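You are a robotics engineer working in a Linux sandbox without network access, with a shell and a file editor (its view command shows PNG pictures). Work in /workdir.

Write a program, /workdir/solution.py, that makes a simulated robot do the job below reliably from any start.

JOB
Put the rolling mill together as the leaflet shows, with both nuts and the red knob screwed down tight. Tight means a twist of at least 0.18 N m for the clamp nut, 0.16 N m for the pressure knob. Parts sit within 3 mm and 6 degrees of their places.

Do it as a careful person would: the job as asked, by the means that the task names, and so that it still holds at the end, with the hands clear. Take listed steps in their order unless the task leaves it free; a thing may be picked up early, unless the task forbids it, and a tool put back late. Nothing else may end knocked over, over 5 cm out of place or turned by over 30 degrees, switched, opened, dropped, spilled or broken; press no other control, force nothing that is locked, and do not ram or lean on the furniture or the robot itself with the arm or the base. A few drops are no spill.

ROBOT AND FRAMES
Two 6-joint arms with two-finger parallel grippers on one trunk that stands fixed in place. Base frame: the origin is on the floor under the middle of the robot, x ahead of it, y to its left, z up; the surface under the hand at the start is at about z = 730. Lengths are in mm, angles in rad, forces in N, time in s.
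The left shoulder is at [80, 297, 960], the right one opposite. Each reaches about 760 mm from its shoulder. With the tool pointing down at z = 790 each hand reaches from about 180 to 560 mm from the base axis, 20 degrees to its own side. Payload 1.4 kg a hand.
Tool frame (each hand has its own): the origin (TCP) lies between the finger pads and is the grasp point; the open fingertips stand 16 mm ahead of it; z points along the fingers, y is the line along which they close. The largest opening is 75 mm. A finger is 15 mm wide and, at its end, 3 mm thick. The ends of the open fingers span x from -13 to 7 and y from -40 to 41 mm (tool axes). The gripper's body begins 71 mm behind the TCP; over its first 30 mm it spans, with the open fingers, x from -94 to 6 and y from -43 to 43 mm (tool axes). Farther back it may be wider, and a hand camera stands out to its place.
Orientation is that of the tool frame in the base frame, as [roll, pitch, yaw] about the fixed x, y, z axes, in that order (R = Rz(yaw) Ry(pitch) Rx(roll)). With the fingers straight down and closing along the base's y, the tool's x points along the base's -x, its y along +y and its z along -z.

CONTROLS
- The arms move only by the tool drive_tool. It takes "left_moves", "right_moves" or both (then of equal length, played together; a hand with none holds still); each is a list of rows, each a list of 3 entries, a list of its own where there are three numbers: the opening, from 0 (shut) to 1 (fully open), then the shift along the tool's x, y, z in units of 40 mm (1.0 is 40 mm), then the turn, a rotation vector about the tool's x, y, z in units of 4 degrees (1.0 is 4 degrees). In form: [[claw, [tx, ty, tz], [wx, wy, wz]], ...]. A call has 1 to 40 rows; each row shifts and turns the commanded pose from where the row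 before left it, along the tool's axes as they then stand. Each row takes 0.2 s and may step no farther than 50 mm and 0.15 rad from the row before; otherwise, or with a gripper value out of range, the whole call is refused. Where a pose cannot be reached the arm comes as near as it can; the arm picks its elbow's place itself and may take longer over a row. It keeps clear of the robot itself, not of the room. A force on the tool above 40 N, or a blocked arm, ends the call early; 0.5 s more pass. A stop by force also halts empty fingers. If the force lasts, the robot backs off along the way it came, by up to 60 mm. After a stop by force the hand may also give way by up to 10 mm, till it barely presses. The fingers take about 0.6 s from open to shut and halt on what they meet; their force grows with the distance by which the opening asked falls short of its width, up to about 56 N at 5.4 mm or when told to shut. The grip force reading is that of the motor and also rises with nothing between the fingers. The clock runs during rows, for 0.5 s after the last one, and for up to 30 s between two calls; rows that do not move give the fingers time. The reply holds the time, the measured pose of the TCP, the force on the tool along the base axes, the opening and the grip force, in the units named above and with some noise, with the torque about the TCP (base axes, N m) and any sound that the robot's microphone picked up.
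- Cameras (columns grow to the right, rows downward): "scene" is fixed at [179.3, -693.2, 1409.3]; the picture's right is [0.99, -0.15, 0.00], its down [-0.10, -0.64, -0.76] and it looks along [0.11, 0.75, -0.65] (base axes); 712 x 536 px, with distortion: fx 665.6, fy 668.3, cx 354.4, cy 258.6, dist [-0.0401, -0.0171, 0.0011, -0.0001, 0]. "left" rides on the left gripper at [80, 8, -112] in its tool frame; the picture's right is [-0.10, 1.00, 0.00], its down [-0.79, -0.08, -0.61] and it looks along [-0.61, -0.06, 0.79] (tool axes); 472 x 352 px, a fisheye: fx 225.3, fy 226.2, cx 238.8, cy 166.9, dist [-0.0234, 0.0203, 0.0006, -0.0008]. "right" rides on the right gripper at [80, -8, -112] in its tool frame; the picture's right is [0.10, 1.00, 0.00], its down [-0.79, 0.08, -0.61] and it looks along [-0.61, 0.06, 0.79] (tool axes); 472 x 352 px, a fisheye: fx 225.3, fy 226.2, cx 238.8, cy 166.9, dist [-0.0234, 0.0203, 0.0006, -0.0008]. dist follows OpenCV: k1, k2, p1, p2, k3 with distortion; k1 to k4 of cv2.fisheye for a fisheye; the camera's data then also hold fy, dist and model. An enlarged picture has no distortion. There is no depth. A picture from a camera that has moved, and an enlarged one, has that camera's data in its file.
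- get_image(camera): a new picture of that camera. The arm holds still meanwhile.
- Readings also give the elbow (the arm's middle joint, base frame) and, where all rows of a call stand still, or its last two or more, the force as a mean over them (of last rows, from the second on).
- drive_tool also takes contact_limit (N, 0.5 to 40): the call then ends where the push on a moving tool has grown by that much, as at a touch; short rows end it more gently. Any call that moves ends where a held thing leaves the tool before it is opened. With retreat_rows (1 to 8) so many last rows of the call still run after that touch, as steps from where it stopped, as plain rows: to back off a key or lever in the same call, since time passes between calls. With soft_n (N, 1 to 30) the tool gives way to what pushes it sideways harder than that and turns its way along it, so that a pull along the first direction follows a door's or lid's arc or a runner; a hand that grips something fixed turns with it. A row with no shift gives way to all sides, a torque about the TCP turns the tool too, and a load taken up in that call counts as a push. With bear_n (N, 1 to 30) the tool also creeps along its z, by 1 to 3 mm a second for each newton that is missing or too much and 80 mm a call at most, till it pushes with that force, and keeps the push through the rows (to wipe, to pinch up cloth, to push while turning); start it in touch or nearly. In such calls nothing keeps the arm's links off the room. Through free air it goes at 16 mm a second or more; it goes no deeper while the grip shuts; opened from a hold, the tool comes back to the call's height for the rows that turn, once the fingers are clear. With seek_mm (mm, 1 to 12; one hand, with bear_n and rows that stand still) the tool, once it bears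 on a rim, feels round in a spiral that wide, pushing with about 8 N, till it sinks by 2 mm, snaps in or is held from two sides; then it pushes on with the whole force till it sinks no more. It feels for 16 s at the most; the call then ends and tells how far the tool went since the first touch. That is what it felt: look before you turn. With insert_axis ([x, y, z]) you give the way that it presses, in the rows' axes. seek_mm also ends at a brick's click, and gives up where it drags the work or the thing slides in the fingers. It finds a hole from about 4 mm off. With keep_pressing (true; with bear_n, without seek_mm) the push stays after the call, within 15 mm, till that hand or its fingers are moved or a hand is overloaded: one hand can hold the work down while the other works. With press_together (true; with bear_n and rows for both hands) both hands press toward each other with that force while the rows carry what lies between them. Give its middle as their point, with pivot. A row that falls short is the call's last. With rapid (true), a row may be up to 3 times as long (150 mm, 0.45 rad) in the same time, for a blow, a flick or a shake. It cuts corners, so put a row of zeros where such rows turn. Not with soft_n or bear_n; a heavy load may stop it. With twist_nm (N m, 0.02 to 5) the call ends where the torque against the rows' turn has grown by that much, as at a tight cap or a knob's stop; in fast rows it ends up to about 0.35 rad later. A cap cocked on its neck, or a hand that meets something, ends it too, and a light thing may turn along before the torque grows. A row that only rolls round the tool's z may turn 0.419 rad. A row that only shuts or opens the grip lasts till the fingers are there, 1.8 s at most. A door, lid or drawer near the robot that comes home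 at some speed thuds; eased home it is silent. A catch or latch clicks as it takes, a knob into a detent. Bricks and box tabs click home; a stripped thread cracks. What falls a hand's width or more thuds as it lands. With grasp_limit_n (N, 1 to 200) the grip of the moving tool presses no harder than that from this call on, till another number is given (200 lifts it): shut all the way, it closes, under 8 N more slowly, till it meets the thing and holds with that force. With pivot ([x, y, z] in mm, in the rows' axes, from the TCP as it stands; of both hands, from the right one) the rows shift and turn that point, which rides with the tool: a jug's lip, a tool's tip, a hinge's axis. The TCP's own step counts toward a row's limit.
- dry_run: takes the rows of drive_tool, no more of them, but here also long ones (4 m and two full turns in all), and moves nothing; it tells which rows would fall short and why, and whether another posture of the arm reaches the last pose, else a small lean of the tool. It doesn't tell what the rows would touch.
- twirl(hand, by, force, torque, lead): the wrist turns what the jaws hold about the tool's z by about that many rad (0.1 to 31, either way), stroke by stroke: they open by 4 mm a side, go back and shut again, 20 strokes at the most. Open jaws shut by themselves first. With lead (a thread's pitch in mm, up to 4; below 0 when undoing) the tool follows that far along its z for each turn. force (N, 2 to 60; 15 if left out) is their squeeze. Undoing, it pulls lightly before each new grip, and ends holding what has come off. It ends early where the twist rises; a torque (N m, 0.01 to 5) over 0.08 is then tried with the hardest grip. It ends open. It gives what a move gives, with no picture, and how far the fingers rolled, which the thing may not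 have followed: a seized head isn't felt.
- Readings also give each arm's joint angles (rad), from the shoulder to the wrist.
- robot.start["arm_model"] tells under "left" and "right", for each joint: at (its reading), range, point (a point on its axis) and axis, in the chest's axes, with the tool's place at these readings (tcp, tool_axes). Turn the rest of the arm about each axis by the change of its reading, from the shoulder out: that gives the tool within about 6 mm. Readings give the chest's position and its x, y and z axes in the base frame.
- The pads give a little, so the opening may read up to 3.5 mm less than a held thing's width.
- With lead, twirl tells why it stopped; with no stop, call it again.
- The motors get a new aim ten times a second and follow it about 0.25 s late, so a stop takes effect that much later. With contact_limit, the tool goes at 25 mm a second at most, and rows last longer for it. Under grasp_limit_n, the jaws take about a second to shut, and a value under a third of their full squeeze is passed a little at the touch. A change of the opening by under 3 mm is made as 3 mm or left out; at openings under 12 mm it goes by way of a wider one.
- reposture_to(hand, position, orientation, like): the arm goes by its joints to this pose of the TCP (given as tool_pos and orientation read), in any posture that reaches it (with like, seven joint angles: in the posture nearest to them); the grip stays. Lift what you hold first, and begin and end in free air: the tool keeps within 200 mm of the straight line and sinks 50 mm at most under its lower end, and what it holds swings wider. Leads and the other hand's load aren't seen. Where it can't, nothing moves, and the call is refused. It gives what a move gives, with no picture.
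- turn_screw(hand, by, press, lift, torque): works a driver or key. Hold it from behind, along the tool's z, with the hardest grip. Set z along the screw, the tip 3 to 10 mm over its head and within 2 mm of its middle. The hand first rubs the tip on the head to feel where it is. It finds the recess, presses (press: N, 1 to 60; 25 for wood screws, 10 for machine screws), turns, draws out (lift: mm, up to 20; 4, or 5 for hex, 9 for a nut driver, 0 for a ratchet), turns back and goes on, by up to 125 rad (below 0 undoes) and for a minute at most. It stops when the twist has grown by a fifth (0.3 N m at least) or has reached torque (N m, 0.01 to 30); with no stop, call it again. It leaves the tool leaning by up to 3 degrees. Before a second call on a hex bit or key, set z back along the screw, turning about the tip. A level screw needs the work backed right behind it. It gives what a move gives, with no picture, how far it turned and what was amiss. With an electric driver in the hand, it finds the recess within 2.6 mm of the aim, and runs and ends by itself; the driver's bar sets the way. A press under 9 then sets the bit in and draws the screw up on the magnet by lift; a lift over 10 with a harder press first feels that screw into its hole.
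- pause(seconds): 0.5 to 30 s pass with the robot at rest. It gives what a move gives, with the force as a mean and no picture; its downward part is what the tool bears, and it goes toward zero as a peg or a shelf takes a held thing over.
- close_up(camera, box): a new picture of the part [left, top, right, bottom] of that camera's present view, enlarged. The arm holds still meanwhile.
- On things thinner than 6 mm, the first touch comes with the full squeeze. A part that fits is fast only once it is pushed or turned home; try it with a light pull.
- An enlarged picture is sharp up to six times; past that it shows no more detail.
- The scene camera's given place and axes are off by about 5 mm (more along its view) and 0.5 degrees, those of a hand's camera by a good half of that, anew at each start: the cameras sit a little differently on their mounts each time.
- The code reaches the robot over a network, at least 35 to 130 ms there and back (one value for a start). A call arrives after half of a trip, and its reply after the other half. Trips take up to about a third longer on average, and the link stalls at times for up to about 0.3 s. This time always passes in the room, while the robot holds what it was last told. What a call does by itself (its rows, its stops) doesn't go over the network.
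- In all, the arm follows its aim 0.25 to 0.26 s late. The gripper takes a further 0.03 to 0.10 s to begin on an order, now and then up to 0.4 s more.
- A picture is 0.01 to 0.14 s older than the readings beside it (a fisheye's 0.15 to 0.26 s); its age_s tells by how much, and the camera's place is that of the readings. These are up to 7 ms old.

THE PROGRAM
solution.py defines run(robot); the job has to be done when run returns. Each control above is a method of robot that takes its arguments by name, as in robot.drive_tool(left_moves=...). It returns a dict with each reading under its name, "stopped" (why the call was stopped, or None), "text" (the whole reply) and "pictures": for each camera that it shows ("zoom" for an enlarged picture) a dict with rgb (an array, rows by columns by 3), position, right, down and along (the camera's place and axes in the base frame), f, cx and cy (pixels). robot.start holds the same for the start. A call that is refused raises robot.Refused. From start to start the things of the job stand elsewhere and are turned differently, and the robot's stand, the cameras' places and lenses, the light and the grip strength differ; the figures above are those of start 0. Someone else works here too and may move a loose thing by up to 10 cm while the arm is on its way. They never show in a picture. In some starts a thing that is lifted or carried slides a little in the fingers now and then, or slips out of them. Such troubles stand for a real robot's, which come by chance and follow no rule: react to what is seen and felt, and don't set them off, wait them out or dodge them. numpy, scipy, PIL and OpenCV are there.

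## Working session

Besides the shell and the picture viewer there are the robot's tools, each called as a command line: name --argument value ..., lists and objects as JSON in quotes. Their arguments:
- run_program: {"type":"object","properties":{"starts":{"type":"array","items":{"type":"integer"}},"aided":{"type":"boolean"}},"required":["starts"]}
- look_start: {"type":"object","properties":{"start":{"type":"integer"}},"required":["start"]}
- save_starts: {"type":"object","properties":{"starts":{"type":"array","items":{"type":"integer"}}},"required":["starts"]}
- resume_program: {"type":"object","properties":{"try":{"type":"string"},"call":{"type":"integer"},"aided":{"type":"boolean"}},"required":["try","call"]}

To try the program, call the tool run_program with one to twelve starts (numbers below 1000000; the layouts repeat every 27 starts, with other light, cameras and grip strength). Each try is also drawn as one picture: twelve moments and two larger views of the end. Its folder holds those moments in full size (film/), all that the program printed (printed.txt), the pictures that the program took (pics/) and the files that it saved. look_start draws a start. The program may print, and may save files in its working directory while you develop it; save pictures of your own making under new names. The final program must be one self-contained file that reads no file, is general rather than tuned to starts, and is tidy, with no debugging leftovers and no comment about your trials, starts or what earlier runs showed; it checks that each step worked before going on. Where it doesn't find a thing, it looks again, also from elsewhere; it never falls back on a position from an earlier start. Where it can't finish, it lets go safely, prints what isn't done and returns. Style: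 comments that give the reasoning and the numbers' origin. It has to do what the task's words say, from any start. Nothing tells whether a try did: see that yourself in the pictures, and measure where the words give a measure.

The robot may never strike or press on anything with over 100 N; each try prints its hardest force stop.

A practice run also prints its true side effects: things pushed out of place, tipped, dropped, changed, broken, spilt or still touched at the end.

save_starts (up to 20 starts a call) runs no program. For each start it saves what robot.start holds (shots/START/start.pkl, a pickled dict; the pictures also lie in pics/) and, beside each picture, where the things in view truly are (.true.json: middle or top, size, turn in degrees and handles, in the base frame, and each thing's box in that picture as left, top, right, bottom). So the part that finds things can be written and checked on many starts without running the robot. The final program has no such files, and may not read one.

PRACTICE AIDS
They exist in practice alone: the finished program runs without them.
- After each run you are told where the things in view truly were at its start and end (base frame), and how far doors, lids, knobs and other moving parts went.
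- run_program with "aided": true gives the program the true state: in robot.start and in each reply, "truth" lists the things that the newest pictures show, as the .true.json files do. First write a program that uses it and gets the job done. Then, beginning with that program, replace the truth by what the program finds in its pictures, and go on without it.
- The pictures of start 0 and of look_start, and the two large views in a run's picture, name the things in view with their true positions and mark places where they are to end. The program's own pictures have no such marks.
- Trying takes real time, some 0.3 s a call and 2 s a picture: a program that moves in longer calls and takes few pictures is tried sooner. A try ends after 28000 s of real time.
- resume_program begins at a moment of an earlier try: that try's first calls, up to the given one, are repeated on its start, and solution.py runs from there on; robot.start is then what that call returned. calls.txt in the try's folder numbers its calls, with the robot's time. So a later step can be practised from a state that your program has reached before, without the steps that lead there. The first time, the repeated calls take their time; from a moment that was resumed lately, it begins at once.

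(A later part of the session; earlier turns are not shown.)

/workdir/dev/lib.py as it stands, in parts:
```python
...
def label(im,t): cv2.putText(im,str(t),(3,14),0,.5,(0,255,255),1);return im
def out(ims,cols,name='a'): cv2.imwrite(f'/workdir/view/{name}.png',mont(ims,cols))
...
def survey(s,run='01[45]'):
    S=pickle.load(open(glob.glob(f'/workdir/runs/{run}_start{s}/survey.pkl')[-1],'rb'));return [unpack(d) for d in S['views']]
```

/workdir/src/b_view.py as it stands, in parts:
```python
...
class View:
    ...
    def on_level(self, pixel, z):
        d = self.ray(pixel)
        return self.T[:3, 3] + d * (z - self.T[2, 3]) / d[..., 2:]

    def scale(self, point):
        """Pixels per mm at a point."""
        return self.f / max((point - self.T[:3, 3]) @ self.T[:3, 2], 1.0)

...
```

```bash
cd /workdir && cat src/c_parts.py src/d_robot.py
```

```text
# ----------------------------------------------------------------------------------------------
# The kit, measured from close-up pictures.  Each part is drawn as it sits in the finished mill:
# x toward the back, y along the rollers toward the hand wheel, z up.
# ----------------------------------------------------------------------------------------------

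BOTH = (-1, 1)


def frame_shape():
    """Origin on the mat, midway between the four posts."""
    pieces = [box(-69.7, 49.3, -91.5, 59.5, 0, 12)]
    for sy in BOTH:
        pieces.append(box(-13.5, 13.5, sy * 35.1, sy * 52.9, 12, 40))
        post = np.vstack([box(13.5, 28.9, 35.1, 52.9, 12, 119.3), box(15.3, 27.1, 36.9, 51.1, 12, 122)])
        pieces += [post * [sx, sy, 1] for sx in BOTH]
        pieces.append(lathe([(2.95, 122), (2.95, 146.7), (2, 147.8)], at=(-sy * 21.25, sy * 44, 0), sides=18))
    pieces += walls(-60.3, -37.7, -11.3, 11.3, 12, 28.2, 3.9) + walls(-30.7, 30.7, -90.8, -53.3, 12, 20.2, 2.9)
    label = np.array([[-61.9, -74.9, 12], [-47.8, -74.9, 12], [-47.8, -34.8, 12], [-61.9, -34.8, 12]])
    return Shape(pieces, [(label, Z)], step=2.5)


def block_shape(height):
    """H-shaped from above, with a U groove whose centre is 6.8 mm under the top."""
    top = height / 2
    groove = [(6.25 * math.sin(a), top - 6.8 - 6.25 * math.cos(a)) for a in np.radians(np.arange(0, 91, 18))]
    groove += [(6.25, top - 2), (8.2, top)]
    pieces = [box(-13, 13, -12.05, 12.05, -top, groove[0][1])]
    for s in BOTH:
        pieces += [prism([(s * a[0], a[1]), (s * b[0], b[1]), (s * 13, a[1]), (s * 13, b[1])], -12.05, 12.05)
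                   for a, b in zip(groove, groove[1:])]
        pieces += [box(s * 13, s * 17.9, sy * 9.45, sy * 12.05, -top, top) for sy in BOTH]
    return Shape(pieces, step=1.2)


def roller_shape(long_ends):
    pieces = [lathe([(16.6, -30.3), (17, -29.9), (17, 29.9), (16.6, 30.3)], 1)]
    pieces += [lathe([(6, s * 30.3), (6, s * 57.2)], 1, sides=18) for s in BOTH]
    pieces += [lathe([(5, s * 57.2), (5, s * 77.9), (3.5, s * 79.7)], 1, sides=18) for s in long_ends]
    return Shape(pieces, step=2)


def yoke_shape():
    pieces = [box(-12.9, 12.9, -54, 54, -1.3, 13)]
    for s in BOTH:
        pieces += [box(-17.9, 17.9, s * 54, s * 56.6, -13, 13), box(-12.9, 12.9, s * 35.6, s * 54, -13, -1.3)]
    return Shape(pieces, step=2)


def gear_shape():
    tooth = prism([(14.6, -1.55), (14.6, 1.55), (18.6, -0.78), (18.6, 0.78)], -7.05, 7.05)
    pieces = [lathe([(15.1, -7.05), (15.1, 7.05)], 1, sides=22)] + [tooth @ rot_y(k * 360 / 22).T for k in range(22)]
    return Shape(pieces, [circle(6.25, s * 7.05 * Y, s * Y) for s in BOTH], step=2.4)


def guard_shape():
    pieces = [box(-25.9, 25.9, -14, 14, 48, 50.7), box(-25.9, 25.9, -14, -11.6, -50.7, 48)]
    return Shape(pieces + [box(s * 25.9, s * 23.5, -11.6, 14, -50.7, 48) for s in BOTH], step=2.5)


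def wheel_shape():
    pieces = [lathe([(34.1, -5.1), (35.4, -3), (35.4, 3), (34.1, 5.1)], 1, sides=36)]
    pieces += [lathe([(11, s * 5.1), (11, s * 9.9)], 1) for s in BOTH]
    return Shape(pieces, [circle(5.35, s * 9.9 * Y, s * Y) for s in BOTH], step=2)


def rest_shape():
    peg = np.vstack([box(-5.9, 5.9, -5.9, 5.9, -30.5, 21.9), box(-4.9, 4.9, -4.9, 4.9, -32, 21.9)])
    lips = [box(-16.9, 16.9, s * 27.9, s * 25.5, 26.3, 32.2) for s in BOTH]
    return Shape([peg, box(-16.9, 16.9, -27.9, 27.9, 21.9, 26.3)] + lips, step=2)


def bridge_shape():
    holes = [circle(6.3, 5 * Z, Z)] + [circle(4.3, (-s * 21.25, s * 44, 5), Z) for s in BOTH]
    return Shape([box(-29, 29, -53, 53, -5, 5)], holes, step=2)


def nut_shape():
    pieces = [lathe([(11, -3.4), (11.95, -2.45), (11.95, 6.55), (11, 7.5)]), lathe([(7.4, -7.5), (7.4, -3.4)])]
    return Shape(pieces, [circle(3.65, s * 7.5 * Z, s * Z) for s in BOTH], step=1.2)


def knob_shape():
    return Shape([lathe([(15.8, 11.6), (17.8, 13.6), (17.8, 24.6), (15.2, 26.3)], sides=8),
                  lathe([(6, -10.3), (6, 11.6)], sides=18), lathe([(8.9, -14.4), (8.9, -10.3)], sides=18),
                  lathe([(3.7, -26.5), (4.9, -25.3), (4.9, -14.4)], sides=18)])


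# ----------------------------------------------------------------------------------------------
# The arms.  Joints are [yaw, shoulder, elbow, wrist pitch, wrist swing, roll]; lengths and limits
# are those of robot.start["arm_model"].
# ----------------------------------------------------------------------------------------------

LIMITS = np.array([[-2.0, -1.536, 0.35, -1.536, -1.536, -2.059], [2.0, 2.059, 3.054, 1.536, 1.536, 2.059]])
UPPER_ARM, FOREARM, FOREARM_BEND, WRIST_LINK = 264.0, math.hypot(245, 60), math.atan2(60, 245), 74.1
WRIST_TO_TCP = np.array([44, 0, 166.3])
DOWN = np.diag([-1.0, 1.0, -1.0])
FULL_OPENING = 75.0
# How far each moving joint trails its command (rad), measured by driving it to and fro.
FRICTION = np.array([7, 21.5, 17, 12, 15, 13]) * 1e-3
# Newton metres that bend each joint by a radian: they give the sag under a load.
SPRING = np.array([80, 80, 80, 10, 10, 10])


def turns_about(axis, angle):
    R = np.zeros(np.shape(angle) + (3, 3))
    i, j = (axis + 1) % 3, (axis + 2) % 3
    R[..., axis, axis] = 1
    R[..., i, i] = R[..., j, j] = np.cos(angle)
    R[..., j, i], R[..., i, j] = np.sin(angle), -np.sin(angle)
    return R


def forward(q, side):
    """Tool poses for joint angles (one set or many), and the elbow, wrist pitch axis and wrist."""
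    yaw, shoulder, elbow, pitch, sway, roll = np.moveaxis(np.asarray(q), -1, 0)
    fore, tilt = shoulder + elbow - FOREARM_BEND, shoulder + elbow + pitch - np.pi
    out = np.cumsum([20 + UPPER_ARM * np.sin(shoulder), FOREARM * np.sin(fore), -WRIST_LINK * np.sin(tilt)], 0)
    up = np.cumsum([960 + UPPER_ARM * np.cos(shoulder), FOREARM * np.cos(fore), -WRIST_LINK * np.cos(tilt)], 0)
    places = np.stack([60 + out * np.cos(yaw), 300 * side + out * np.sin(yaw), up], -1)
    T = np.zeros(np.shape(yaw) + (4, 4))
    T[..., :3, :3] = turns_about(2, yaw) @ turns_about(1, tilt) @ turns_about(0, sway) @ turns_about(2, roll) @ DOWN
    T[..., :3, 3], T[..., 3, 3] = places[2] + T[..., :3, :3] @ WRIST_TO_TCP, 1
    return T, places


def backward(T, side):
    """Joint angles, elbow up, for tool poses (one or many); NaN where the arm is too short."""
    wrist = T[..., :3, 3] - T[..., :3, :3] @ WRIST_TO_TCP - [60, 300 * side, 960]
    yaw = np.arctan2(wrist[..., 1], wrist[..., 0])
    M = turns_about(2, -yaw) @ T[..., :3, :3] @ DOWN
    tilt = np.arctan2(M[..., 0, 2], M[..., 2, 2])
    out = np.hypot(wrist[..., 0], wrist[..., 1]) - 20 + WRIST_LINK * np.sin(tilt)
    up = wrist[..., 2] + WRIST_LINK * np.cos(tilt)
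    with np.errstate(invalid='ignore'):
        bend = np.arccos((out ** 2 + up ** 2 - UPPER_ARM ** 2 - FOREARM ** 2) / (2 * UPPER_ARM * FOREARM))
    shoulder = np.arctan2(out, up) - np.arctan2(FOREARM * np.sin(bend), UPPER_ARM + FOREARM * np.cos(bend))
    pitch = (tilt - shoulder - bend - FOREARM_BEND) % (2 * np.pi) - np.pi
    return np.stack([yaw, shoulder, bend + FOREARM_BEND, pitch, -np.arcsin(np.clip(M[..., 1, 2], -1, 1)),
                     np.arctan2(M[..., 1, 0], M[..., 1, 1])], -1)


def joint_room(q):
    """Least distance (rad) of any joint from its limits; -1 where there is no solution."""
    return np.nan_to_num(np.minimum(q - LIMITS[0], LIMITS[1] - q).min(-1), nan=-1.0)


# ----------------------------------------------------------------------------------------------
# The gripper, in its tool frame, measured from close-up pictures.  A finger is a wedge; each row
# below is a cut through it: z, least x, most x, inner face and back (from the middle of the pad).
# ----------------------------------------------------------------------------------------------

FINGER_CUTS = np.array([(16, -3, 4.9, -0.3, 2.3), (14.7, -5.3, 6.5, -0.2, 2.8), (-5, -23.2, 6.5, 0.7, 5.8),
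                        (-18, -34.5, 6.5, 1.3, 9.4), (-30, -44.7, 6.5, 1.8, 14.7), (-45, -62.7, 6.5, 2.5, 21),
                        (-55, -94, 6.5, 3, 24.2), (-63, -94, 6.5, 3.3, 24.2)])
GRIPPER_BODY = Shape([box(-94, 6, -43, 43, -101, -71), box(-90, 8, -38, 38, -71, -62)], step=50)


def finger_pieces(side, opening=0.0):
    cuts = [box(x0, x1, side * (y0 + opening / 2), side * (y1 + opening / 2), z, z) for z, x0, x1, y0, y1 in FINGER_CUTS]
    return [np.vstack(cuts[:3])] + [np.vstack(cuts[k:k + 2]) for k in range(2, len(cuts) - 1)]


def finger_cut(z):
    return [np.interp(z, FINGER_CUTS[::-1, 0], FINGER_CUTS[::-1, k]) for k in range(1, 5)]


def gripper_skin():
    """Balls (x, y, z, radius, side of the finger they move with) that cover the gripper and its camera."""
    balls = []
    for z in np.r_[16, 14.7, 11:-20:-4, -24:-63:-6.5]:
        x0, x1, y0, y1 = finger_cut(z)
        across = np.linspace(x0, x1, 2 + int((x1 - x0) / (4 if z > -20 else 7)))
        rim = [(x, y) for x in across for y in (y0, y1)] + [(x, (y0 + y1) / 2) for x in (x0, x1) if y1 - y0 > 8]
        balls += [(x, s * y, z, 0, s) for x, y in rim for s in BOTH]
    balls += [(x, y, -66, 6, 0) for x in np.linspace(-87, 2, 9) for y in np.linspace(-36, 36, 7)]
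    balls += [(x, y, -87, 14, 0) for x in np.linspace(-82, -6, 5) for y in (-31, -10, 10, 31)]
    balls += [(-44, 0, z, 33, 0) for z in (-115, -135, -155)]
    balls += [(x, 0, -122, 10, 0) for x in np.arange(-5, 70, 12)] + [(84, y, -118, 22, 0) for y in (-7, 7)]
    return np.array(balls, float)


FINGERS = {side: Shape(finger_pieces(side), step=50) for side in BOTH}
SKIN = gripper_skin()


def gripper_balls(opening):
    return SKIN[:, :3] + np.outer(SKIN[:, 4], Y * opening / 2), SKIN[:, 3]


class Setback(Exception):
    """Something did not go as planned; the step is thought over and tried again."""


class Arm:
    """One arm with its camera.  Poses are in the mill's frame, joint angles are as the motors read them."""

    def __init__(self, robot, name):
        self.robot, self.name, self.side = robot, name, 1 if name == 'left' else -1
        self.note(robot.start)
        self.aim, self.aim_known = self.reading, True       # rows build on the commanded pose
        self.lens = robot.start['pictures'][name]
        self.given_mount = inv(self.reading) @ camera_pose(self.lens)
        self.base, self.offsets, self.mount = np.eye(4), np.zeros(6), self.given_mount
        self.asked_opening, self.sag = FULL_OPENING, np.zeros(6)
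        self.held = None

    def note(self, reply):
        roll, pitch, yaw = reply[self.name + '_orientation']
        self.reading = pose(rot(Z * yaw) @ rot(Y * pitch) @ rot(X * roll), reply[self.name + '_tool_pos'])
        self.q = backward(self.reading, self.side)
        self.opening, self.reply = reply[self.name + '_width'], reply

    def tool(self, q=None):
        return self.base @ forward((self.q if q is None else q) + self.offsets, self.side)[0]

    def reach(self, T):
        return backward(inv(self.base) @ T, self.side) - self.offsets

    def link_balls(self, q):
        """Centres and radii of balls that cover the upper arm, the forearm and the wrist."""
        elbow, pitch, wrist = forward(q + self.offsets, self.side)[1]
        shoulder = np.array([60, 300 * self.side, 960])
        back = unit((wrist - shoulder) * [1, 1, 0])
        back -= (back @ (pitch - wrist)) * (pitch - wrist) / WRIST_LINK ** 2
        centres = np.vstack([np.linspace(shoulder, elbow, 5)[1:], np.linspace(elbow, pitch, 7)[1:],
                             wrist + np.outer([0, 45], unit(back))])
        return apply(self.base, centres), np.array([50, 50, 50, 65, 60, 50, 45, 45, 45, 48, 40, 38])

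    # -- moving

    def drive(self, commands, **options):
        """Sends joint commands, one for each 0.2 s.  The robot rounds rows to two decimals; so does this."""
        rows = []
        for goal in forward(np.array(commands), self.side)[0]:
            distance, angle = gap(self.aim, goal)
            for left in range(max(1, math.ceil(distance / 48), math.ceil(angle / 8.2)), 0, -1):
                step = inv(self.aim) @ between(self.aim, goal, 1 / left)
                shift, turn = np.round(step[:3, 3] / 40, 2), np.round(np.degrees(rotvec(step[:3, :3])) / 4, 2)
                self.aim = self.aim @ pose(rot(np.radians(4 * turn)), 40 * shift)
                rows.append([self.asked_opening / FULL_OPENING, shift.tolist(), turn.tolist()])
        for first in range(0, len(rows), 40):
            self.note(self.robot.drive_tool(**{self.name + '_moves': rows[first:first + 40]}, **options))
            if self.reply['stopped']:
                self.lose_aim()
                raise Setback(f'the {self.name} arm was stopped: {self.reply["stopped"]}')

    def lose_aim(self):
        """After a stop, or a move that the robot steered itself, the commanded pose is only roughly known."""
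        self.aim, self.aim_known = forward(self.q + self.sag, self.side)[0], False

    def regain_aim(self):
        """In free air: a move to a pose given outright makes the commanded pose known again."""
        if not self.aim_known:
            T = forward(np.clip(self.q + self.sag, LIMITS[0] + 0.02, LIMITS[1] - 0.02), self.side)[0]
            angles = [math.atan2(T[2, 1], T[2, 2]), -math.asin(T[2, 0]), math.atan2(T[1, 0], T[0, 0])]
            self.note(self.robot.reposture_to(hand=self.name, position=T[:3, 3].tolist(), orientation=angles,
                                              like=self.reply[self.name + '_joint angles']))
            self.aim, self.aim_known = T, True

    def follow(self, path, **options):
        """Runs along joint angles; each joint's command leads by what its friction holds it back."""
        path = np.vstack([self.q, path])
        k = np.arange(1, len(path))
        trend = path[np.minimum(k + 1, len(path) - 1)] - path[np.maximum(k - 3, 0)]
        commands = path[1:] + self.sag + FRICTION * np.clip(trend / 0.004, -1, 1)
        self.drive(np.clip(commands, LIMITS[0] + 0.005, LIMITS[1] - 0.005), **options)

    def line(self, goal, step=8.0, start=None):
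        """Joint angles along the straight way to a tool pose, step mm (or step / 3 degrees) apart."""
        start = self.tool() if start is None else start
        distance, angle = gap(start, goal)
        n = max(2, math.ceil(max(distance, 3 * angle) / step))
        path = self.reach(np.array([between(start, goal, k / n) for k in range(1, n + 1)]))
        if joint_room(path).min() < -0.02 or abs(np.diff(path, axis=0)).max() > 0.5:
            raise Setback(f'the {self.name} arm cannot follow a straight line there')
        return path

    def glide(self, goal, step=8.0):
        self.follow(self.line(goal, step))

    def settle(self, goal, swings=7, size=1.7):
        """Comes to rest within about 0.5 mm of a pose, where plain moves stick up to 10 mm off.

        The joints swing about the goal with fading strokes, so friction cannot hold them to one side.
        What error stays is sag, and is allowed for from then on."""
        q = self.line(goal)[-1]
        n = 4 * swings
        wave = np.r_[0, np.linspace(size, 0.7, n) * np.sin(np.arange(1, n + 1) * np.pi / 2), 0]
        # Neighbouring joints swing against each other, which keeps the tool's own swing small.
        self.drive(q + self.sag + np.outer(wave, FRICTION * [1, 1, -1, -1, -1, 1]))
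        self.sag += 0.7 * np.clip(q - self.q, -0.05, 0.05)

    def jaws(self, opening, rows=4):
        """Sets the opening (mm) with the arm at rest and its springs slack."""
        self.asked_opening = float(np.clip(opening, 0, FULL_OPENING))
        self.drive([self.q + self.sag] * rows)

    def yielding(self, point, force, q=None):
        """How far the joints give under a force (N) that acts on the tool at a point."""
        q = self.q if q is None else q
        local = apply(inv(self.tool(q)), point)
        moved = self.tool(q + 1e-4 * np.eye(6)) @ np.r_[local, 1]
        return (moved[:, :3] - point) / 1e-4 / 1000 @ force / SPRING

    # -- seeing

    def camera(self, q=None):
        return self.tool(q) @ self.mount

    def blockers(self, T=None):
        T = self.tool() if T is None else T
        return [(GRIPPER_BODY, T)] + [(FINGERS[s], T @ pose(p=Y * s * self.opening / 2)) for s in BOTH]

    def fisheye(self, points, q=None):
        """Where points fall in the camera's plain picture (its small distortion does not matter here)."""
        x = apply(inv(self.camera(q)), points)
        sideways = norm(x[:, :2], axis=1, keepdims=True) + 1e-9
        return self.lens['f'] * np.arctan2(sideways, x[:, 2:]) * x[:, :2] / sideways + [self.lens['cx'], self.lens['cy']]

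    def look(self, points, widest=300):
        """An enlarged picture that just holds the points."""
        pixels = self.fisheye(np.asarray(points))
        size = np.array(self.lens['rgb'].shape[1::-1])
        low, high = np.clip(pixels.min(0), 0, size - 1), np.clip(pixels.max(0), 0, size - 1)
        half = np.clip((high - low) / 2, 30, widest / 2)
        middle = np.clip((low + high) / 2, half, size - 1 - half)
        corners = np.r_[middle - half, middle + half].round().astype(int).tolist()
        picture = self.robot.close_up(camera=self.name, box=corners)['pictures']['zoom']
        view = View(picture)
        view.q, view.opening = backward(view.T @ inv(self.given_mount), self.side), self.opening
        self.place_view(view)
        return view

    def place_view(self, view):
        """Gives a view the pose that the present calibration says it was taken from."""
        T = self.tool(view.q)
        view.T = T @ self.mount
        view.blockers = [(GRIPPER_BODY, T)] + [(FINGERS[s], T @ pose(p=Y * s * view.opening / 2)) for s in BOTH]
```

```bash
cd /workdir && cat src/e_room.py src/g_shop.py dev/lib.py dev/hook_survey.py dev/matfit.py dev/build.py dev/rect.py
```

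```text
# ----------------------------------------------------------------------------------------------
# What is in the way, and ways round it.
# ----------------------------------------------------------------------------------------------

TABLE_Z = -9.0                                    # the mat is 9 mm thick
TABLE = Shape([box(-205, 600, -540, 590, -60, TABLE_Z)], step=500)
MAT = Shape([box(-160, 160, -340, 340, TABLE_Z, 0)], step=4)
WALL = Shape([box(-900, 900, 585, 700, -800, 900)], step=900)
BENCH = Shape([box(-80, 162, -442, 442, 798, 862), box(-80, 0, -40, 40, 862, 2000)], step=900)
# An A3 card that leans back at 60 degrees; the origin is in the middle of its foot.
LEAFLET = Shape([prism([(0, 0), (148.5, 257), (151, 255.5), (3, 0)], -210, 210)], step=6)
# Millimetres that the hand travels, at most, for one radian of each joint.
LEVERS = np.array([520, 520, 420, 260, 200, 110])


class Obstacles:
    def __init__(self, things, balls=None):
        self.things = [(shape, inv(T)) for shape, T in things]
        corners = [apply(T, shape.hull) for shape, T in things]
        self.low, self.high = np.array([c.min(0) for c in corners]), np.array([c.max(0) for c in corners])
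        self.balls = balls

    def clearance(self, centres, radii=0.0, cap=30.0):
        """Least gap (mm, up to cap) between a set of balls and the obstacles."""
        radii = np.broadcast_to(radii, len(centres))
        low, high = (centres - radii[:, None]).min(0), (centres + radii[:, None]).max(0)
        apart = np.maximum(self.low - high, low - self.high).max(1)
        for k in np.argsort(apart):
            if apart[k] >= cap:
                break
            shape, back = self.things[k]
            local = apply(back, centres)
            near = np.maximum(shape.low - local, local - shape.high).max(1) - radii < cap
            if near.any():
                cap = min(cap, float((shape.distance(local[near]) - radii[near]).min()))
        if self.balls is not None:
            others, sizes = self.balls
            near = np.maximum(others - high, low - others).max(1) - sizes < cap
            if near.any():
                cap = min(cap, (cdist(centres, others[near]) - radii[:, None] - sizes[near]).min())
        return cap

    def arm_clearance(self, arm, q, opening, load=None, cap=30.0):
        """Least gap for the whole arm at joint angles q; load is points that ride in the tool frame."""
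        T = arm.tool(q)
        centres, radii = gripper_balls(opening)
        cap = self.clearance(apply(T, centres), radii, cap)
        if load is not None:
            cap = self.clearance(apply(T, load), cap=cap)
        return self.clearance(*arm.link_balls(q), cap)


def joint_distance(a, b):
    return norm((np.asarray(a) - b) * LEVERS, axis=-1)


def find_way(start, goal, clearance, margin=24.0):
    """Corners of a free way through joint space: straight if that will do, else by two random trees."""
    ends = [(q, clearance(q) - 1.5) for q in (start, goal)]

    def free(a, b):
        length, done = joint_distance(a, b) + 1e-9, 0.0
        while done < length:
            q = a + (b - a) * done / length
            # The margin shrinks near the ends, which may be close to things.
            spare = clearance(q) - min(margin, *(room + 0.15 * joint_distance(q, end) for end, room in ends))
            if spare < 0:
                return False
            done += 10 + 0.7 * spare
        return True

    if free(start, goal):
        return [start, goal]
    rng = np.random.default_rng(0)
    trees = [[[start]], [[goal]]]
    for turn in range(500):
        grown, other = trees[turn % 2], trees[1 - turn % 2]
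        # Mostly draw near the direct way, and leaning toward a raised hand.
        spread = min(1.0, 0.25 + turn / 150)
        target = start + (goal - start) * rng.random() + spread * rng.normal([0, -0.5, 0, 0, 0, 0], 0.6)
        target = np.clip(target, LIMITS[0] + 0.05, LIMITS[1] - 0.05)
        branch = min(grown, key=lambda b: joint_distance(b[-1], target))
        tip = branch[-1] + (target - branch[-1]) * min(1, rng.uniform(50, 200) / joint_distance(branch[-1], target))
        if free(branch[-1], tip):
            grown.append(branch + [tip])
            meet = min(other, key=lambda b: joint_distance(b[-1], tip))
            if free(tip, meet[-1]):
                way = (grown[-1] + meet[::-1])[::-1 if turn % 2 else 1]
                short = [0]
                while short[-1] < len(way) - 1:
                    i = short[-1]
                    short.append(next(j for j in range(len(way) - 1, i, -1) if j == i + 1 or free(way[i], way[j])))
                return [way[i] for i in short]
    raise Setback('no free way was found')


def paced(way, speed):
    """Joint angles along a way, at most speed mm a row, easing in and out of every corner."""
    path = []
    for a, b in zip(way, way[1:]):
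        n = math.ceil(joint_distance(a, b) / speed) + 2
        pace = np.minimum(1, 0.4 * np.minimum(np.arange(n) + 1, n - np.arange(n)))
        path += list(a + np.outer(np.cumsum(pace) / pace.sum(), b - a))


# ----------------------------------------------------------------------------------------------
# The workplace: both arms, what is known to be where, and how to get a look at it.
# The world's origin is the mill frame's, so every sight of the frame also calibrates an arm.
# ----------------------------------------------------------------------------------------------

FRAME = frame_shape()
HERE = np.eye(4)
OPEN_FINGERS = Shape(finger_pieces(1, FULL_OPENING) + finger_pieces(-1, FULL_OPENING))
# The middle of the band that a hand camera sees past its own fingers, in tool axes.
CLEAR_SIGHT = rot_y(-14) @ Z


def calibrate(arm):
    """Joint offsets and base pose that best explain where the arm's camera saw the frame from."""
    q, seen = np.array([s[0] for s in arm.sightings]), [s[1] for s in arm.sightings]

    def base(x):
        return shifted(turned(arm.rough_base, rot(x[9:]), np.zeros(3)), x[6:9])

    def misfit(x):
        cameras = base(x) @ forward(q + x[:6], arm.side)[0] @ arm.mount
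        # What the model leaves over is about 1 mm and 0.25 degrees.
        errors = np.array([offset(a, b) for a, b in zip(cameras, seen)]) / np.repeat([1.0, 0.0044], 3)
        return np.r_[errors.ravel(), x / [0.01, 0.02, 0.02, 0.04, 0.04, 0.05, 30, 30, 5, 0.008, 0.008, 0.08]]

    x = least_squares(misfit, arm.solution, loss='soft_l1', f_scale=2, x_scale='jac').x
    arm.solution, arm.offsets, arm.base = x, x[:6], base(x)


def viewpoints(arm, target, distances, slant=20.0):
    """Joint angles from which the camera sees a point past the fingers, with the direction of each sight
    and a cost that favours the first distance, the given slant (degrees) and room in the joints."""
    sights = [rot_z(a) @ rot_y(t) for t in (8, 20, 32, 44, 56) for a in range(0, 360, 20)]
    axes = np.array([S @ DOWN @ rot_z(r) @ swing(CLEAR_SIGHT, Z) for S in sights for r in range(0, 360, 20)])
    sight = axes @ CLEAR_SIGHT
    found = []
    for rank, distance in enumerate(distances):
        T = np.tile(np.eye(4), (len(axes), 1, 1))
        T[:, :3, :3], T[:, :3, 3] = axes, target - distance * sight - axes @ arm.mount[:3, 3]
        q = arm.reach(T)
        ok = joint_room(q) > 0.06
        cost = rank + abs(np.degrees(np.arccos(-sight[:, 2])) - slant) / 15 + 0.1 / np.maximum(joint_room(q), 0.06)
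        found.append((q[ok], sight[ok], cost[ok]))
    return [np.concatenate(column) for column in zip(*found)]


class Shop:
    def __init__(self, robot):
        self.robot = robot
        self.arms = [Arm(robot, 'left'), Arm(robot, 'right')]
        self.parts = []
        self.scenery = []

    def other(self, arm):
        return self.arms[self.arms[0] is arm]

    def things(self, without=()):
        return self.scenery + [(p.kind.shape, p.T) for p in self.parts if p.T is not None and p not in without]

    def obstacles(self, arm, without=(), alone=False):
        """All that the arm must keep off; alone leaves out the other arm, which can be moved away."""
        things = self.things(without) + [(BENCH, arm.base)]
        if alone:
            return Obstacles(things)
        other = self.other(arm)
        centres, radii = other.link_balls(other.q)
        hand = apply(other.tool(), [(-44, 0, -70), (-10, 0, -10), (30, 0, -120), (84, 0, -118), (-44, 0, -130)])
        return Obstacles(things, (np.vstack([centres, hand]), np.r_[radii, 85, 52, 35, 32, 45]))

    def travel(self, arm, goal):
        """Moves an arm, and what it holds, to joint angles by a free way."""
        arm.regain_aim()
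        load = None if arm.held is None else apply(arm.held.grip, arm.held.kind.shape.skin)
        obstacles = self.obstacles(arm)
        way = find_way(arm.q, goal, lambda q: obstacles.arm_clearance(arm, q, arm.opening, load, cap=60))
        arm.follow(np.vstack([paced(way, 45 if load is None else 32), goal]))

    def park(self, arm):
        """Folds an arm up over its own end of the bench."""
        home = np.array([0.25 * arm.side, -0.35, 1.35, 1.35, 0, 0])
        if joint_distance(arm.q, home) > 40:
            self.travel(arm, home)

    def go_see(self, arm, target, distances, slant=20.0, unlike=(), points=None):
        """Takes an arm to a good place for seeing a point; unlike lists sight directions to keep away from."""
        q, sight, cost = viewpoints(arm, target, distances, slant)
        cost += joint_distance(q, arm.q) / 500
        for direction in unlike:
            cost += 4 * np.exp(-np.arccos(np.clip(sight @ direction, -1, 1)) / 0.35)
        obstacles = self.obstacles(arm)
        blockers = [thing for thing in self.things() if thing[0] not in (TABLE, MAT)] + [(BENCH, arm.base)]
        for k in np.argsort(cost)[:150]:
            eye = arm.camera(q[k])[:3, 3]
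            if points is not None and np.any([s.hides(apply(inv(T), eye), apply(inv(T), points))
                                              for s, T in blockers], 0).mean() > 0.25:
                continue
            if obstacles.arm_clearance(arm, q[k], arm.opening) >= 28:
                self.travel(arm, q[k])
                return sight[k]
        raise Setback(f'the {arm.name} camera cannot get a sight there')

    # -- getting one's bearings

    def get_bearings(self):
        """Finds the frame, then each camera's place on its hand and each arm's true joint angles."""
        for arm in self.arms:
            arm.base = pose(p=[0, 0, -730 + TABLE_Z])
        # Until things have been seen, all the table is taken to be piled as high as the frame.
        self.scenery = [(Shape([box(170, 1000, -900, 900, -60, 150), box(590, 1000, -900, 900, 150, 260)], step=900), HERE)]
        for arm in self.arms[::-1]:
            self.park(arm)
        found = self.find_frame()
        for arm in self.arms:
            arm.base = arm.rough_base = inv(found) @ arm.base
            arm.sightings, arm.solution = [], np.zeros(12)
        unseen = Shape([box(-205, 260, -540, 590, TABLE_Z, 115), prism([(205, 0), (355, 265), (460, 0)], -290, 290)], step=900)
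        self.scenery = [(TABLE, HERE), (MAT, HERE), (WALL, HERE), (FRAME, HERE), (unseen, HERE)]
        for arm in self.arms:
            self.calibrate_arm(arm)
            self.park(arm)

    def find_frame(self):
        """The frame is the largest green thing; its edges tell it from the bridge plate and the leaflet."""
        for x, y in ((420, 60), (420, -160), (420, 280), (540, 60), (300, 60)):
            arm = self.arms[y < 0]
            target = np.array([x, y, 0.0])
            self.go_see(arm, target, (480, 420), slant=25)
            view = arm.look(target + box(-170, 170, -220, 220, 0, 0))
            red, green, blue = np.moveaxis(cv2.blur(view.rgb.astype(np.float32), (5, 5)) + 5, -1, 0)
            _, _, stats, middles = cv2.connectedComponentsWithStats((green > 1.1 * red).astype(np.uint8))
            best = (0.45, None)
            for k in 1 + np.argsort(-stats[1:, cv2.CC_STAT_AREA])[:3]:
                centre = view.on_level(middles[k], 35)
                if stats[k, cv2.CC_STAT_AREA] < 3000 * view.scale(centre) ** 2:
                    continue
                tries = [slide_into_place(FRAME, pose(rot_z(yaw), centre - [0, 0, 35]), view, 45)[0]
                         for yaw in range(-40, 41, 4)]
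                for T in tries:
                    T = fit(FRAME, T, [view], stiffness(20, 5), (5, 3, 2, 1))[0]
                    best = max(best, (edge_match(FRAME, T, view)[0], T), key=lambda b: b[0])
            self.park(arm)
            if best[1] is not None:
                R = best[1][:3, :3]
                return pose(swing(R[:, 2], Z) @ R, best[1][:3, 3] * [1, 1, 0])
        raise Setback('the frame of the mill was not found')

    def calibrate_arm(self, arm):
        """Looks at the frame in eight postures as unlike each other as can be, and at its own fingers."""
        q, _, cost = viewpoints(arm, np.array([0, -10, 55]), (330, 390, 280), slant=25)
        obstacles, used, fingers = self.obstacles(arm), [], []
        while len(arm.sightings) < 8:
            if len(used) == 16:
                raise Setback(f'the {arm.name} camera cannot make out the frame')
            novelty = np.min([norm((q - u) * [2, 1, 1, 1, 1, 0.6], axis=1) for u in used], 0) if used else 0
            # The readings may be 3 cm off at first, hence the wide berth.
            k = next(k for k in np.argsort(0.1 * cost - novelty) if obstacles.arm_clearance(arm, q[k], 75, cap=50) >= 50)
            used.append(q[k])
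            self.travel(arm, q[k])
            if len(fingers) < 4:
                view = arm.look(apply(arm.tool(), box(-30, 10, -62, 62, -45, 22)))
                view.T, view.blockers = arm.given_mount, [(GRIPPER_BODY, HERE)]
                fingers.append(view)
                guess = slide_into_place(OPEN_FINGERS, HERE, view, 7)[0] if len(fingers) == 1 else guess
                guess = fit(OPEN_FINGERS, guess, fingers, stiffness(3, 0.3), (3, 2, 1, 0.5), expected=HERE, limit=800)[0]
                arm.mount = inv(guess) @ arm.given_mount
            doubt = 45 if len(arm.sightings) < 3 else 20
            view = arm.look(FRAME.hull + np.sign(FRAME.hull - FRAME.middle) * doubt / 3)
            fits = [fit(FRAME, T, [view], stiffness(20, 5), (4, 3, 2, 1, 0.5))[0]
                    for T in slide_into_place(FRAME, HERE, view, doubt, rolls=(-6, -4, -2, 0, 2, 4, 6), count=4)]
            match, T = max(((edge_match(FRAME, T, view)[0], T) for T in fits), key=lambda f: f[0], default=(0, None))
            if match > 0.5:
                arm.sightings.append((view.q, inv(T) @ view.T))
                calibrate(arm)

    def survey_views(self):
        views = []
        for arm, rows in zip(self.arms, ((425, 255, 85), (-425, -255, -85))):
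            for k, y in enumerate(rows):
                for x in (-100, 30, 160)[::-1 if k % 2 else 1]:
                    target = np.array([x, y, 0.0])
                    try:
                        self.go_see(arm, target, (380, 430, 330), slant=20)
                    except Setback:
                        continue
                    views.append(arm.look(lathe([(145, 10)], at=target)))
                    views[-1].arm = arm.name
            self.park(arm)
        return views
import sys,pickle,time,glob,json
sys.path.insert(0,'/workdir/dev')
import base as B
from montage import mont
for _f in sorted(glob.glob('/workdir/src/*.py')): exec(compile(open(_f).read(),_f,'exec'))
np.set_printoptions(precision=2,suppress=True,linewidth=170)
def draw(view,items,k=1,col=(255,0,255),blockers=False):
    im=cv2.resize(view.rgb[:,:,::-1],None,fx=k,fy=k,interpolation=cv2.INTER_CUBIC)
    keep=view.blockers
    if not blockers: view.blockers=[]
    for it in items:
        px=view.edges(it[0],it[1],3000)[2]
        for (u,v) in (px+.5)*k-.5: cv2.circle(im,(int(u*16),int(v*16)),8,it[2] if len(it)>2 else col,-1,cv2.LINE_AA,4)
    view.blockers=keep
    return im
def label(im,t): cv2.putText(im,str(t),(3,14),0,.5,(0,255,255),1);return im
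def out(ims,cols,name='a'): cv2.imwrite(f'/workdir/view/{name}.png',mont(ims,cols))
def unpack(d):
    v=View(dict(rgb=cv2.imdecode(d['png'],1),f=d['f'],cx=d['centre'][0],cy=d['centre'][1]),d['T'])
    v.blockers=list(zip([GRIPPER_BODY,FINGERS[-1],FINGERS[1]],d['blockers']));v.arm=d['arm'];return v
def survey(s,run='01[45]'):
    S=pickle.load(open(glob.glob(f'/workdir/runs/{run}_start{s}/survey.pkl')[-1],'rb'));return [unpack(d) for d in S['views']]
import pickle,traceback,sys,time
np.set_printoptions(precision=1,suppress=True,linewidth=150)
def pack(v): return dict(png=cv2.imencode('.png',v.rgb)[1],T=v.T,f=v.f,centre=v.centre,blockers=[T for _,T in v.blockers],arm=v.arm)
def run(robot):
  try:
    shop=Shop(robot);t=time.time();shop.get_bearings()
    log=[]
    for a in shop.arms:
        e=np.array([offset(a.camera(q),C) for q,C in a.sightings]);print(file=open('cal.txt','a'),*(a.name,'off',a.offsets*1e3,'frame',inv(a.base)[:3,3],'mount',offset(a.mount,a.given_mount)*[1,1,1,57,57,57],'rms',e.std(0)*[1,1,1,57,57,57]))
    views=shop.survey_views();pass
    pickle.dump(dict(views=[pack(v) for v in views],bases=[a.base for a in shop.arms],cal=[(a.offsets,a.mount) for a in shop.arms]),open('survey.pkl','wb'))
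  except Exception: traceback.print_exc(file=sys.stdout)
from lib import *
import shapefit as SF
def mat(p):
    P=[box(p['x0'],p['x1'],p['y0'],p['y1'],-9,0)]
    for c in (p['r1'],p['r2']):
        for s in BOTH: P.append(box(c+s*p['ri'],c+s*p['ro'],p['ry0'],p['ry1'],0,p['rh']))
    for k,n in (('w','w'),('f','f'),('g','g'),('g','h'),('u','u')):
        x,y=p[k+'x'],p[n+'y'];P+=walls(x-p[k+'a'],x+p[k+'a'],y-p[k+'b'],y+p[k+'b'],0,p[k+'z'],p[k+'t'])
    P.append(box(p['kx']-p['ka'],p['kx']+p['ka'],p['ky']-p['ka'],p['ky']+p['ka'],0,p['kz']))
    lab=np.array([[p['l0'],p['l2'],0],[p['l1'],p['l2'],0],[p['l1'],p['l3'],0],[p['l0'],p['l3'],0]])
    return Shape(P+FRAME.pieces,[(lab,Z)],step=4)
P0=dict(x0=-160,x1=154,y0=-349,y1=325,r1=-42,r2=-111.5,ri=11.5,ro=16.5,ry0=201,ry1=251,rh=4,wx=112,wy=212.5,wa=29,wb=11.5,wz=6,wt=5,fx=117,fy=138,fa=14,fb=14,fz=12,ft=7.5,
 gx=47,gy=-171,hy=-231,ga=19.5,gb=12.5,gz=4,gt=5,ux=48,uy=-300,ua=32.5,ub=20.5,uz=5,ut=5,kx=122,ky=-294,ka=14.3,kz=13,l0=-156,l1=-142,l2=245,l3=314)
sh=mat(P0);obs=[]
for s in (3,9,17,21,0):
    for v in survey(s):
        if edge_match(sh,HERE,v)[1]<900: continue
        T=slide_into_place(sh,HERE,v,8,rolls=(-1,0,1))[0];T,_=fit(sh,T,[v],stiffness(4,.6),(3,2,1.5),expected=HERE,limit=1500)
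        obs.append(dict(v=v,T=T,T0=HERE))
print(len(obs))
p,sh=SF.shapefit(mat,P0,obs,rounds=(3,3,2,1.5,1,.8),sig=3,prior=stiffness(4,.6))
e=np.array([offset(inv(o['T'])@o['v'].T,o['v'].T) for o in obs]);print(e.mean(0)*[1,1,1,57,57,57],e.std(0)*[1,1,1,57,57,57])
out([draw(o['v'],[(sh,o['T'])],k=1.3,blockers=True) for o in obs[1:40:7]],3)
import glob,sys
s=''.join(open(f).read() for f in sorted(glob.glob('/workdir/src/*.py')))
for extra in sys.argv[1:]: s+='\n\n'+open(f'/workdir/dev/{extra}.py').read()
compile(s,'solution.py','exec');open('/workdir/solution.py','w').write(s)
from lib import *
def truth(s):
    t={}
    for cam in('scene','left','right'):
        j=json.load(open(f'/workdir/shots/{s}/pics/000_{cam}.true.json'))
        for x in (j if isinstance(j,list) else j['things']): t[(x['name'],tuple(x['centre']))]=x
    return list(t.values())
if __name__=='__main__':
  ims=[]
  for s in map(int,sys.argv[1:]):
    st=pickle.load(open(f'/workdir/shots/{s}/start.pkl','rb'));p=st['pictures']['scene']
    F=np.array([x for x in truth(s) if x['name']=='bridge plate'][0]['centre'])+[35,247,-22]
    xs,ys=np.arange(600,-350,-2.),np.arange(800,-800,-2.)
    G=np.stack(np.meshgrid(xs,ys,indexing='ij'),-1);P=np.c_[G.reshape(-1,2),np.zeros(G.size//2)]+F
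    uv=B.fish(p,P).reshape(G.shape).astype(np.float32);im=cv2.remap(p['rgb'][:,:,::-1],uv[...,0],uv[...,1],1)
    for x in range(-300,600,100): cv2.line(im,(0,(600-x)//2),(12,(600-x)//2),(0,255,255));cv2.putText(im,str(x),(14,(600-x)//2+4),0,.35,(0,255,255))
    for y in range(-700,800,100): cv2.line(im,((800-y)//2,0),((800-y)//2,12),(0,255,255));cv2.putText(im,str(y),((800-y)//2-12,22),0,.35,(0,255,255))
    cv2.putText(im,f'{s} {np.round(p["position"]-F)}',(300,465),0,.5,(0,255,255));ims.append(im)
  out(ims,2)
```

View /workdir/start0/pics/000_scene.png

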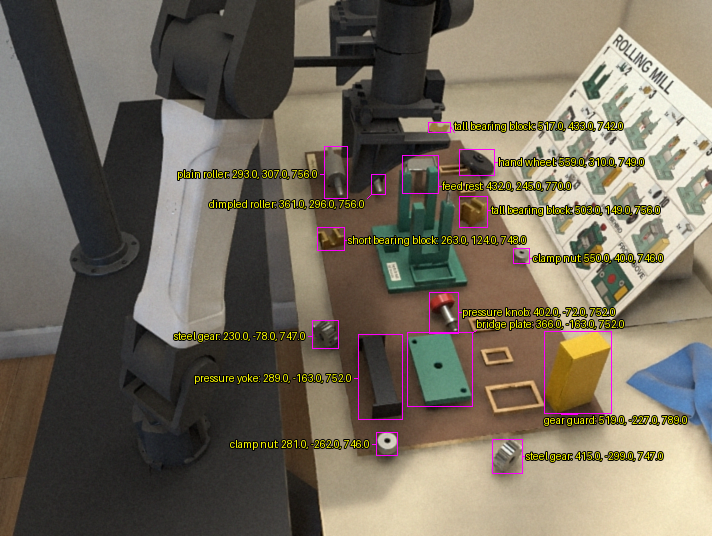

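```bash
cd /workdir/dev && cat montage.py && cat > t.py <<'E'
from lib import *
V=survey(9)
print(len(V),[round(v.scale(v.on_level(v.centre,0)),2) for v in V])
out([label(cv2.resize(v.rgb[:,:,::-1],None,fx=.66,fy=.66,interpolation=cv2.INTER_AREA),i) for i,v in enumerate(V)],6)
E
OMP_NUM_THREADS=1 python t.py
```

```text
import pickle,sys,numpy as np,cv2
def mont(ims,cols):
    h=max(i.shape[0] for i in ims);w=max(i.shape[1] for i in ims)
    rows=(len(ims)+cols-1)//cols
    M=np.zeros((rows*h,cols*w,3),np.uint8)
    for k,i in enumerate(ims):
        M[k//cols*h:k//cols*h+i.shape[0],k%cols*w:k%cols*w+i.shape[1]]=i
    return M
if __name__=='__main__':
  for g in range(5):
    ims=[]
    for s in range(g*6,min(g*6+6,29)):
        d=pickle.load(open(f'shots/{s}/start.pkl','rb'))
        im=d['pictures']['scene']['rgb'][:,:,::-1].copy()
        cv2.putText(im,str(s),(5,25),0,0.9,(0,255,255),2)
        ims.append(im)
        p=d['pictures']['scene']
        print(s,p['position'],p['along'],p['f'],im.shape,d['left_tool_pos'],d['right_tool_pos'],d['chest position'],d['pictures']['left']['f'],d['pictures']['left']['rgb'].shape,d['pictures']['left']['model'])
    cv2.imwrite(f'view/m{g}.png',mont(ims,3))
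18 [np.float64(1.1), np.float64(1.18), np.float64(1.23), np.float64(1.09), np.float64(1.02), np.float64(0.96), np.float64(0.97), np.float64(1.03), np.float64(1.18), np.float64(0.95), np.float64(1.05), np.float64(1.19), np.float64(1.23), np.float64(1.11), np.float64(1.1), np.float64(1.28), np.float64(1.23), np.float64(1.18)]
```

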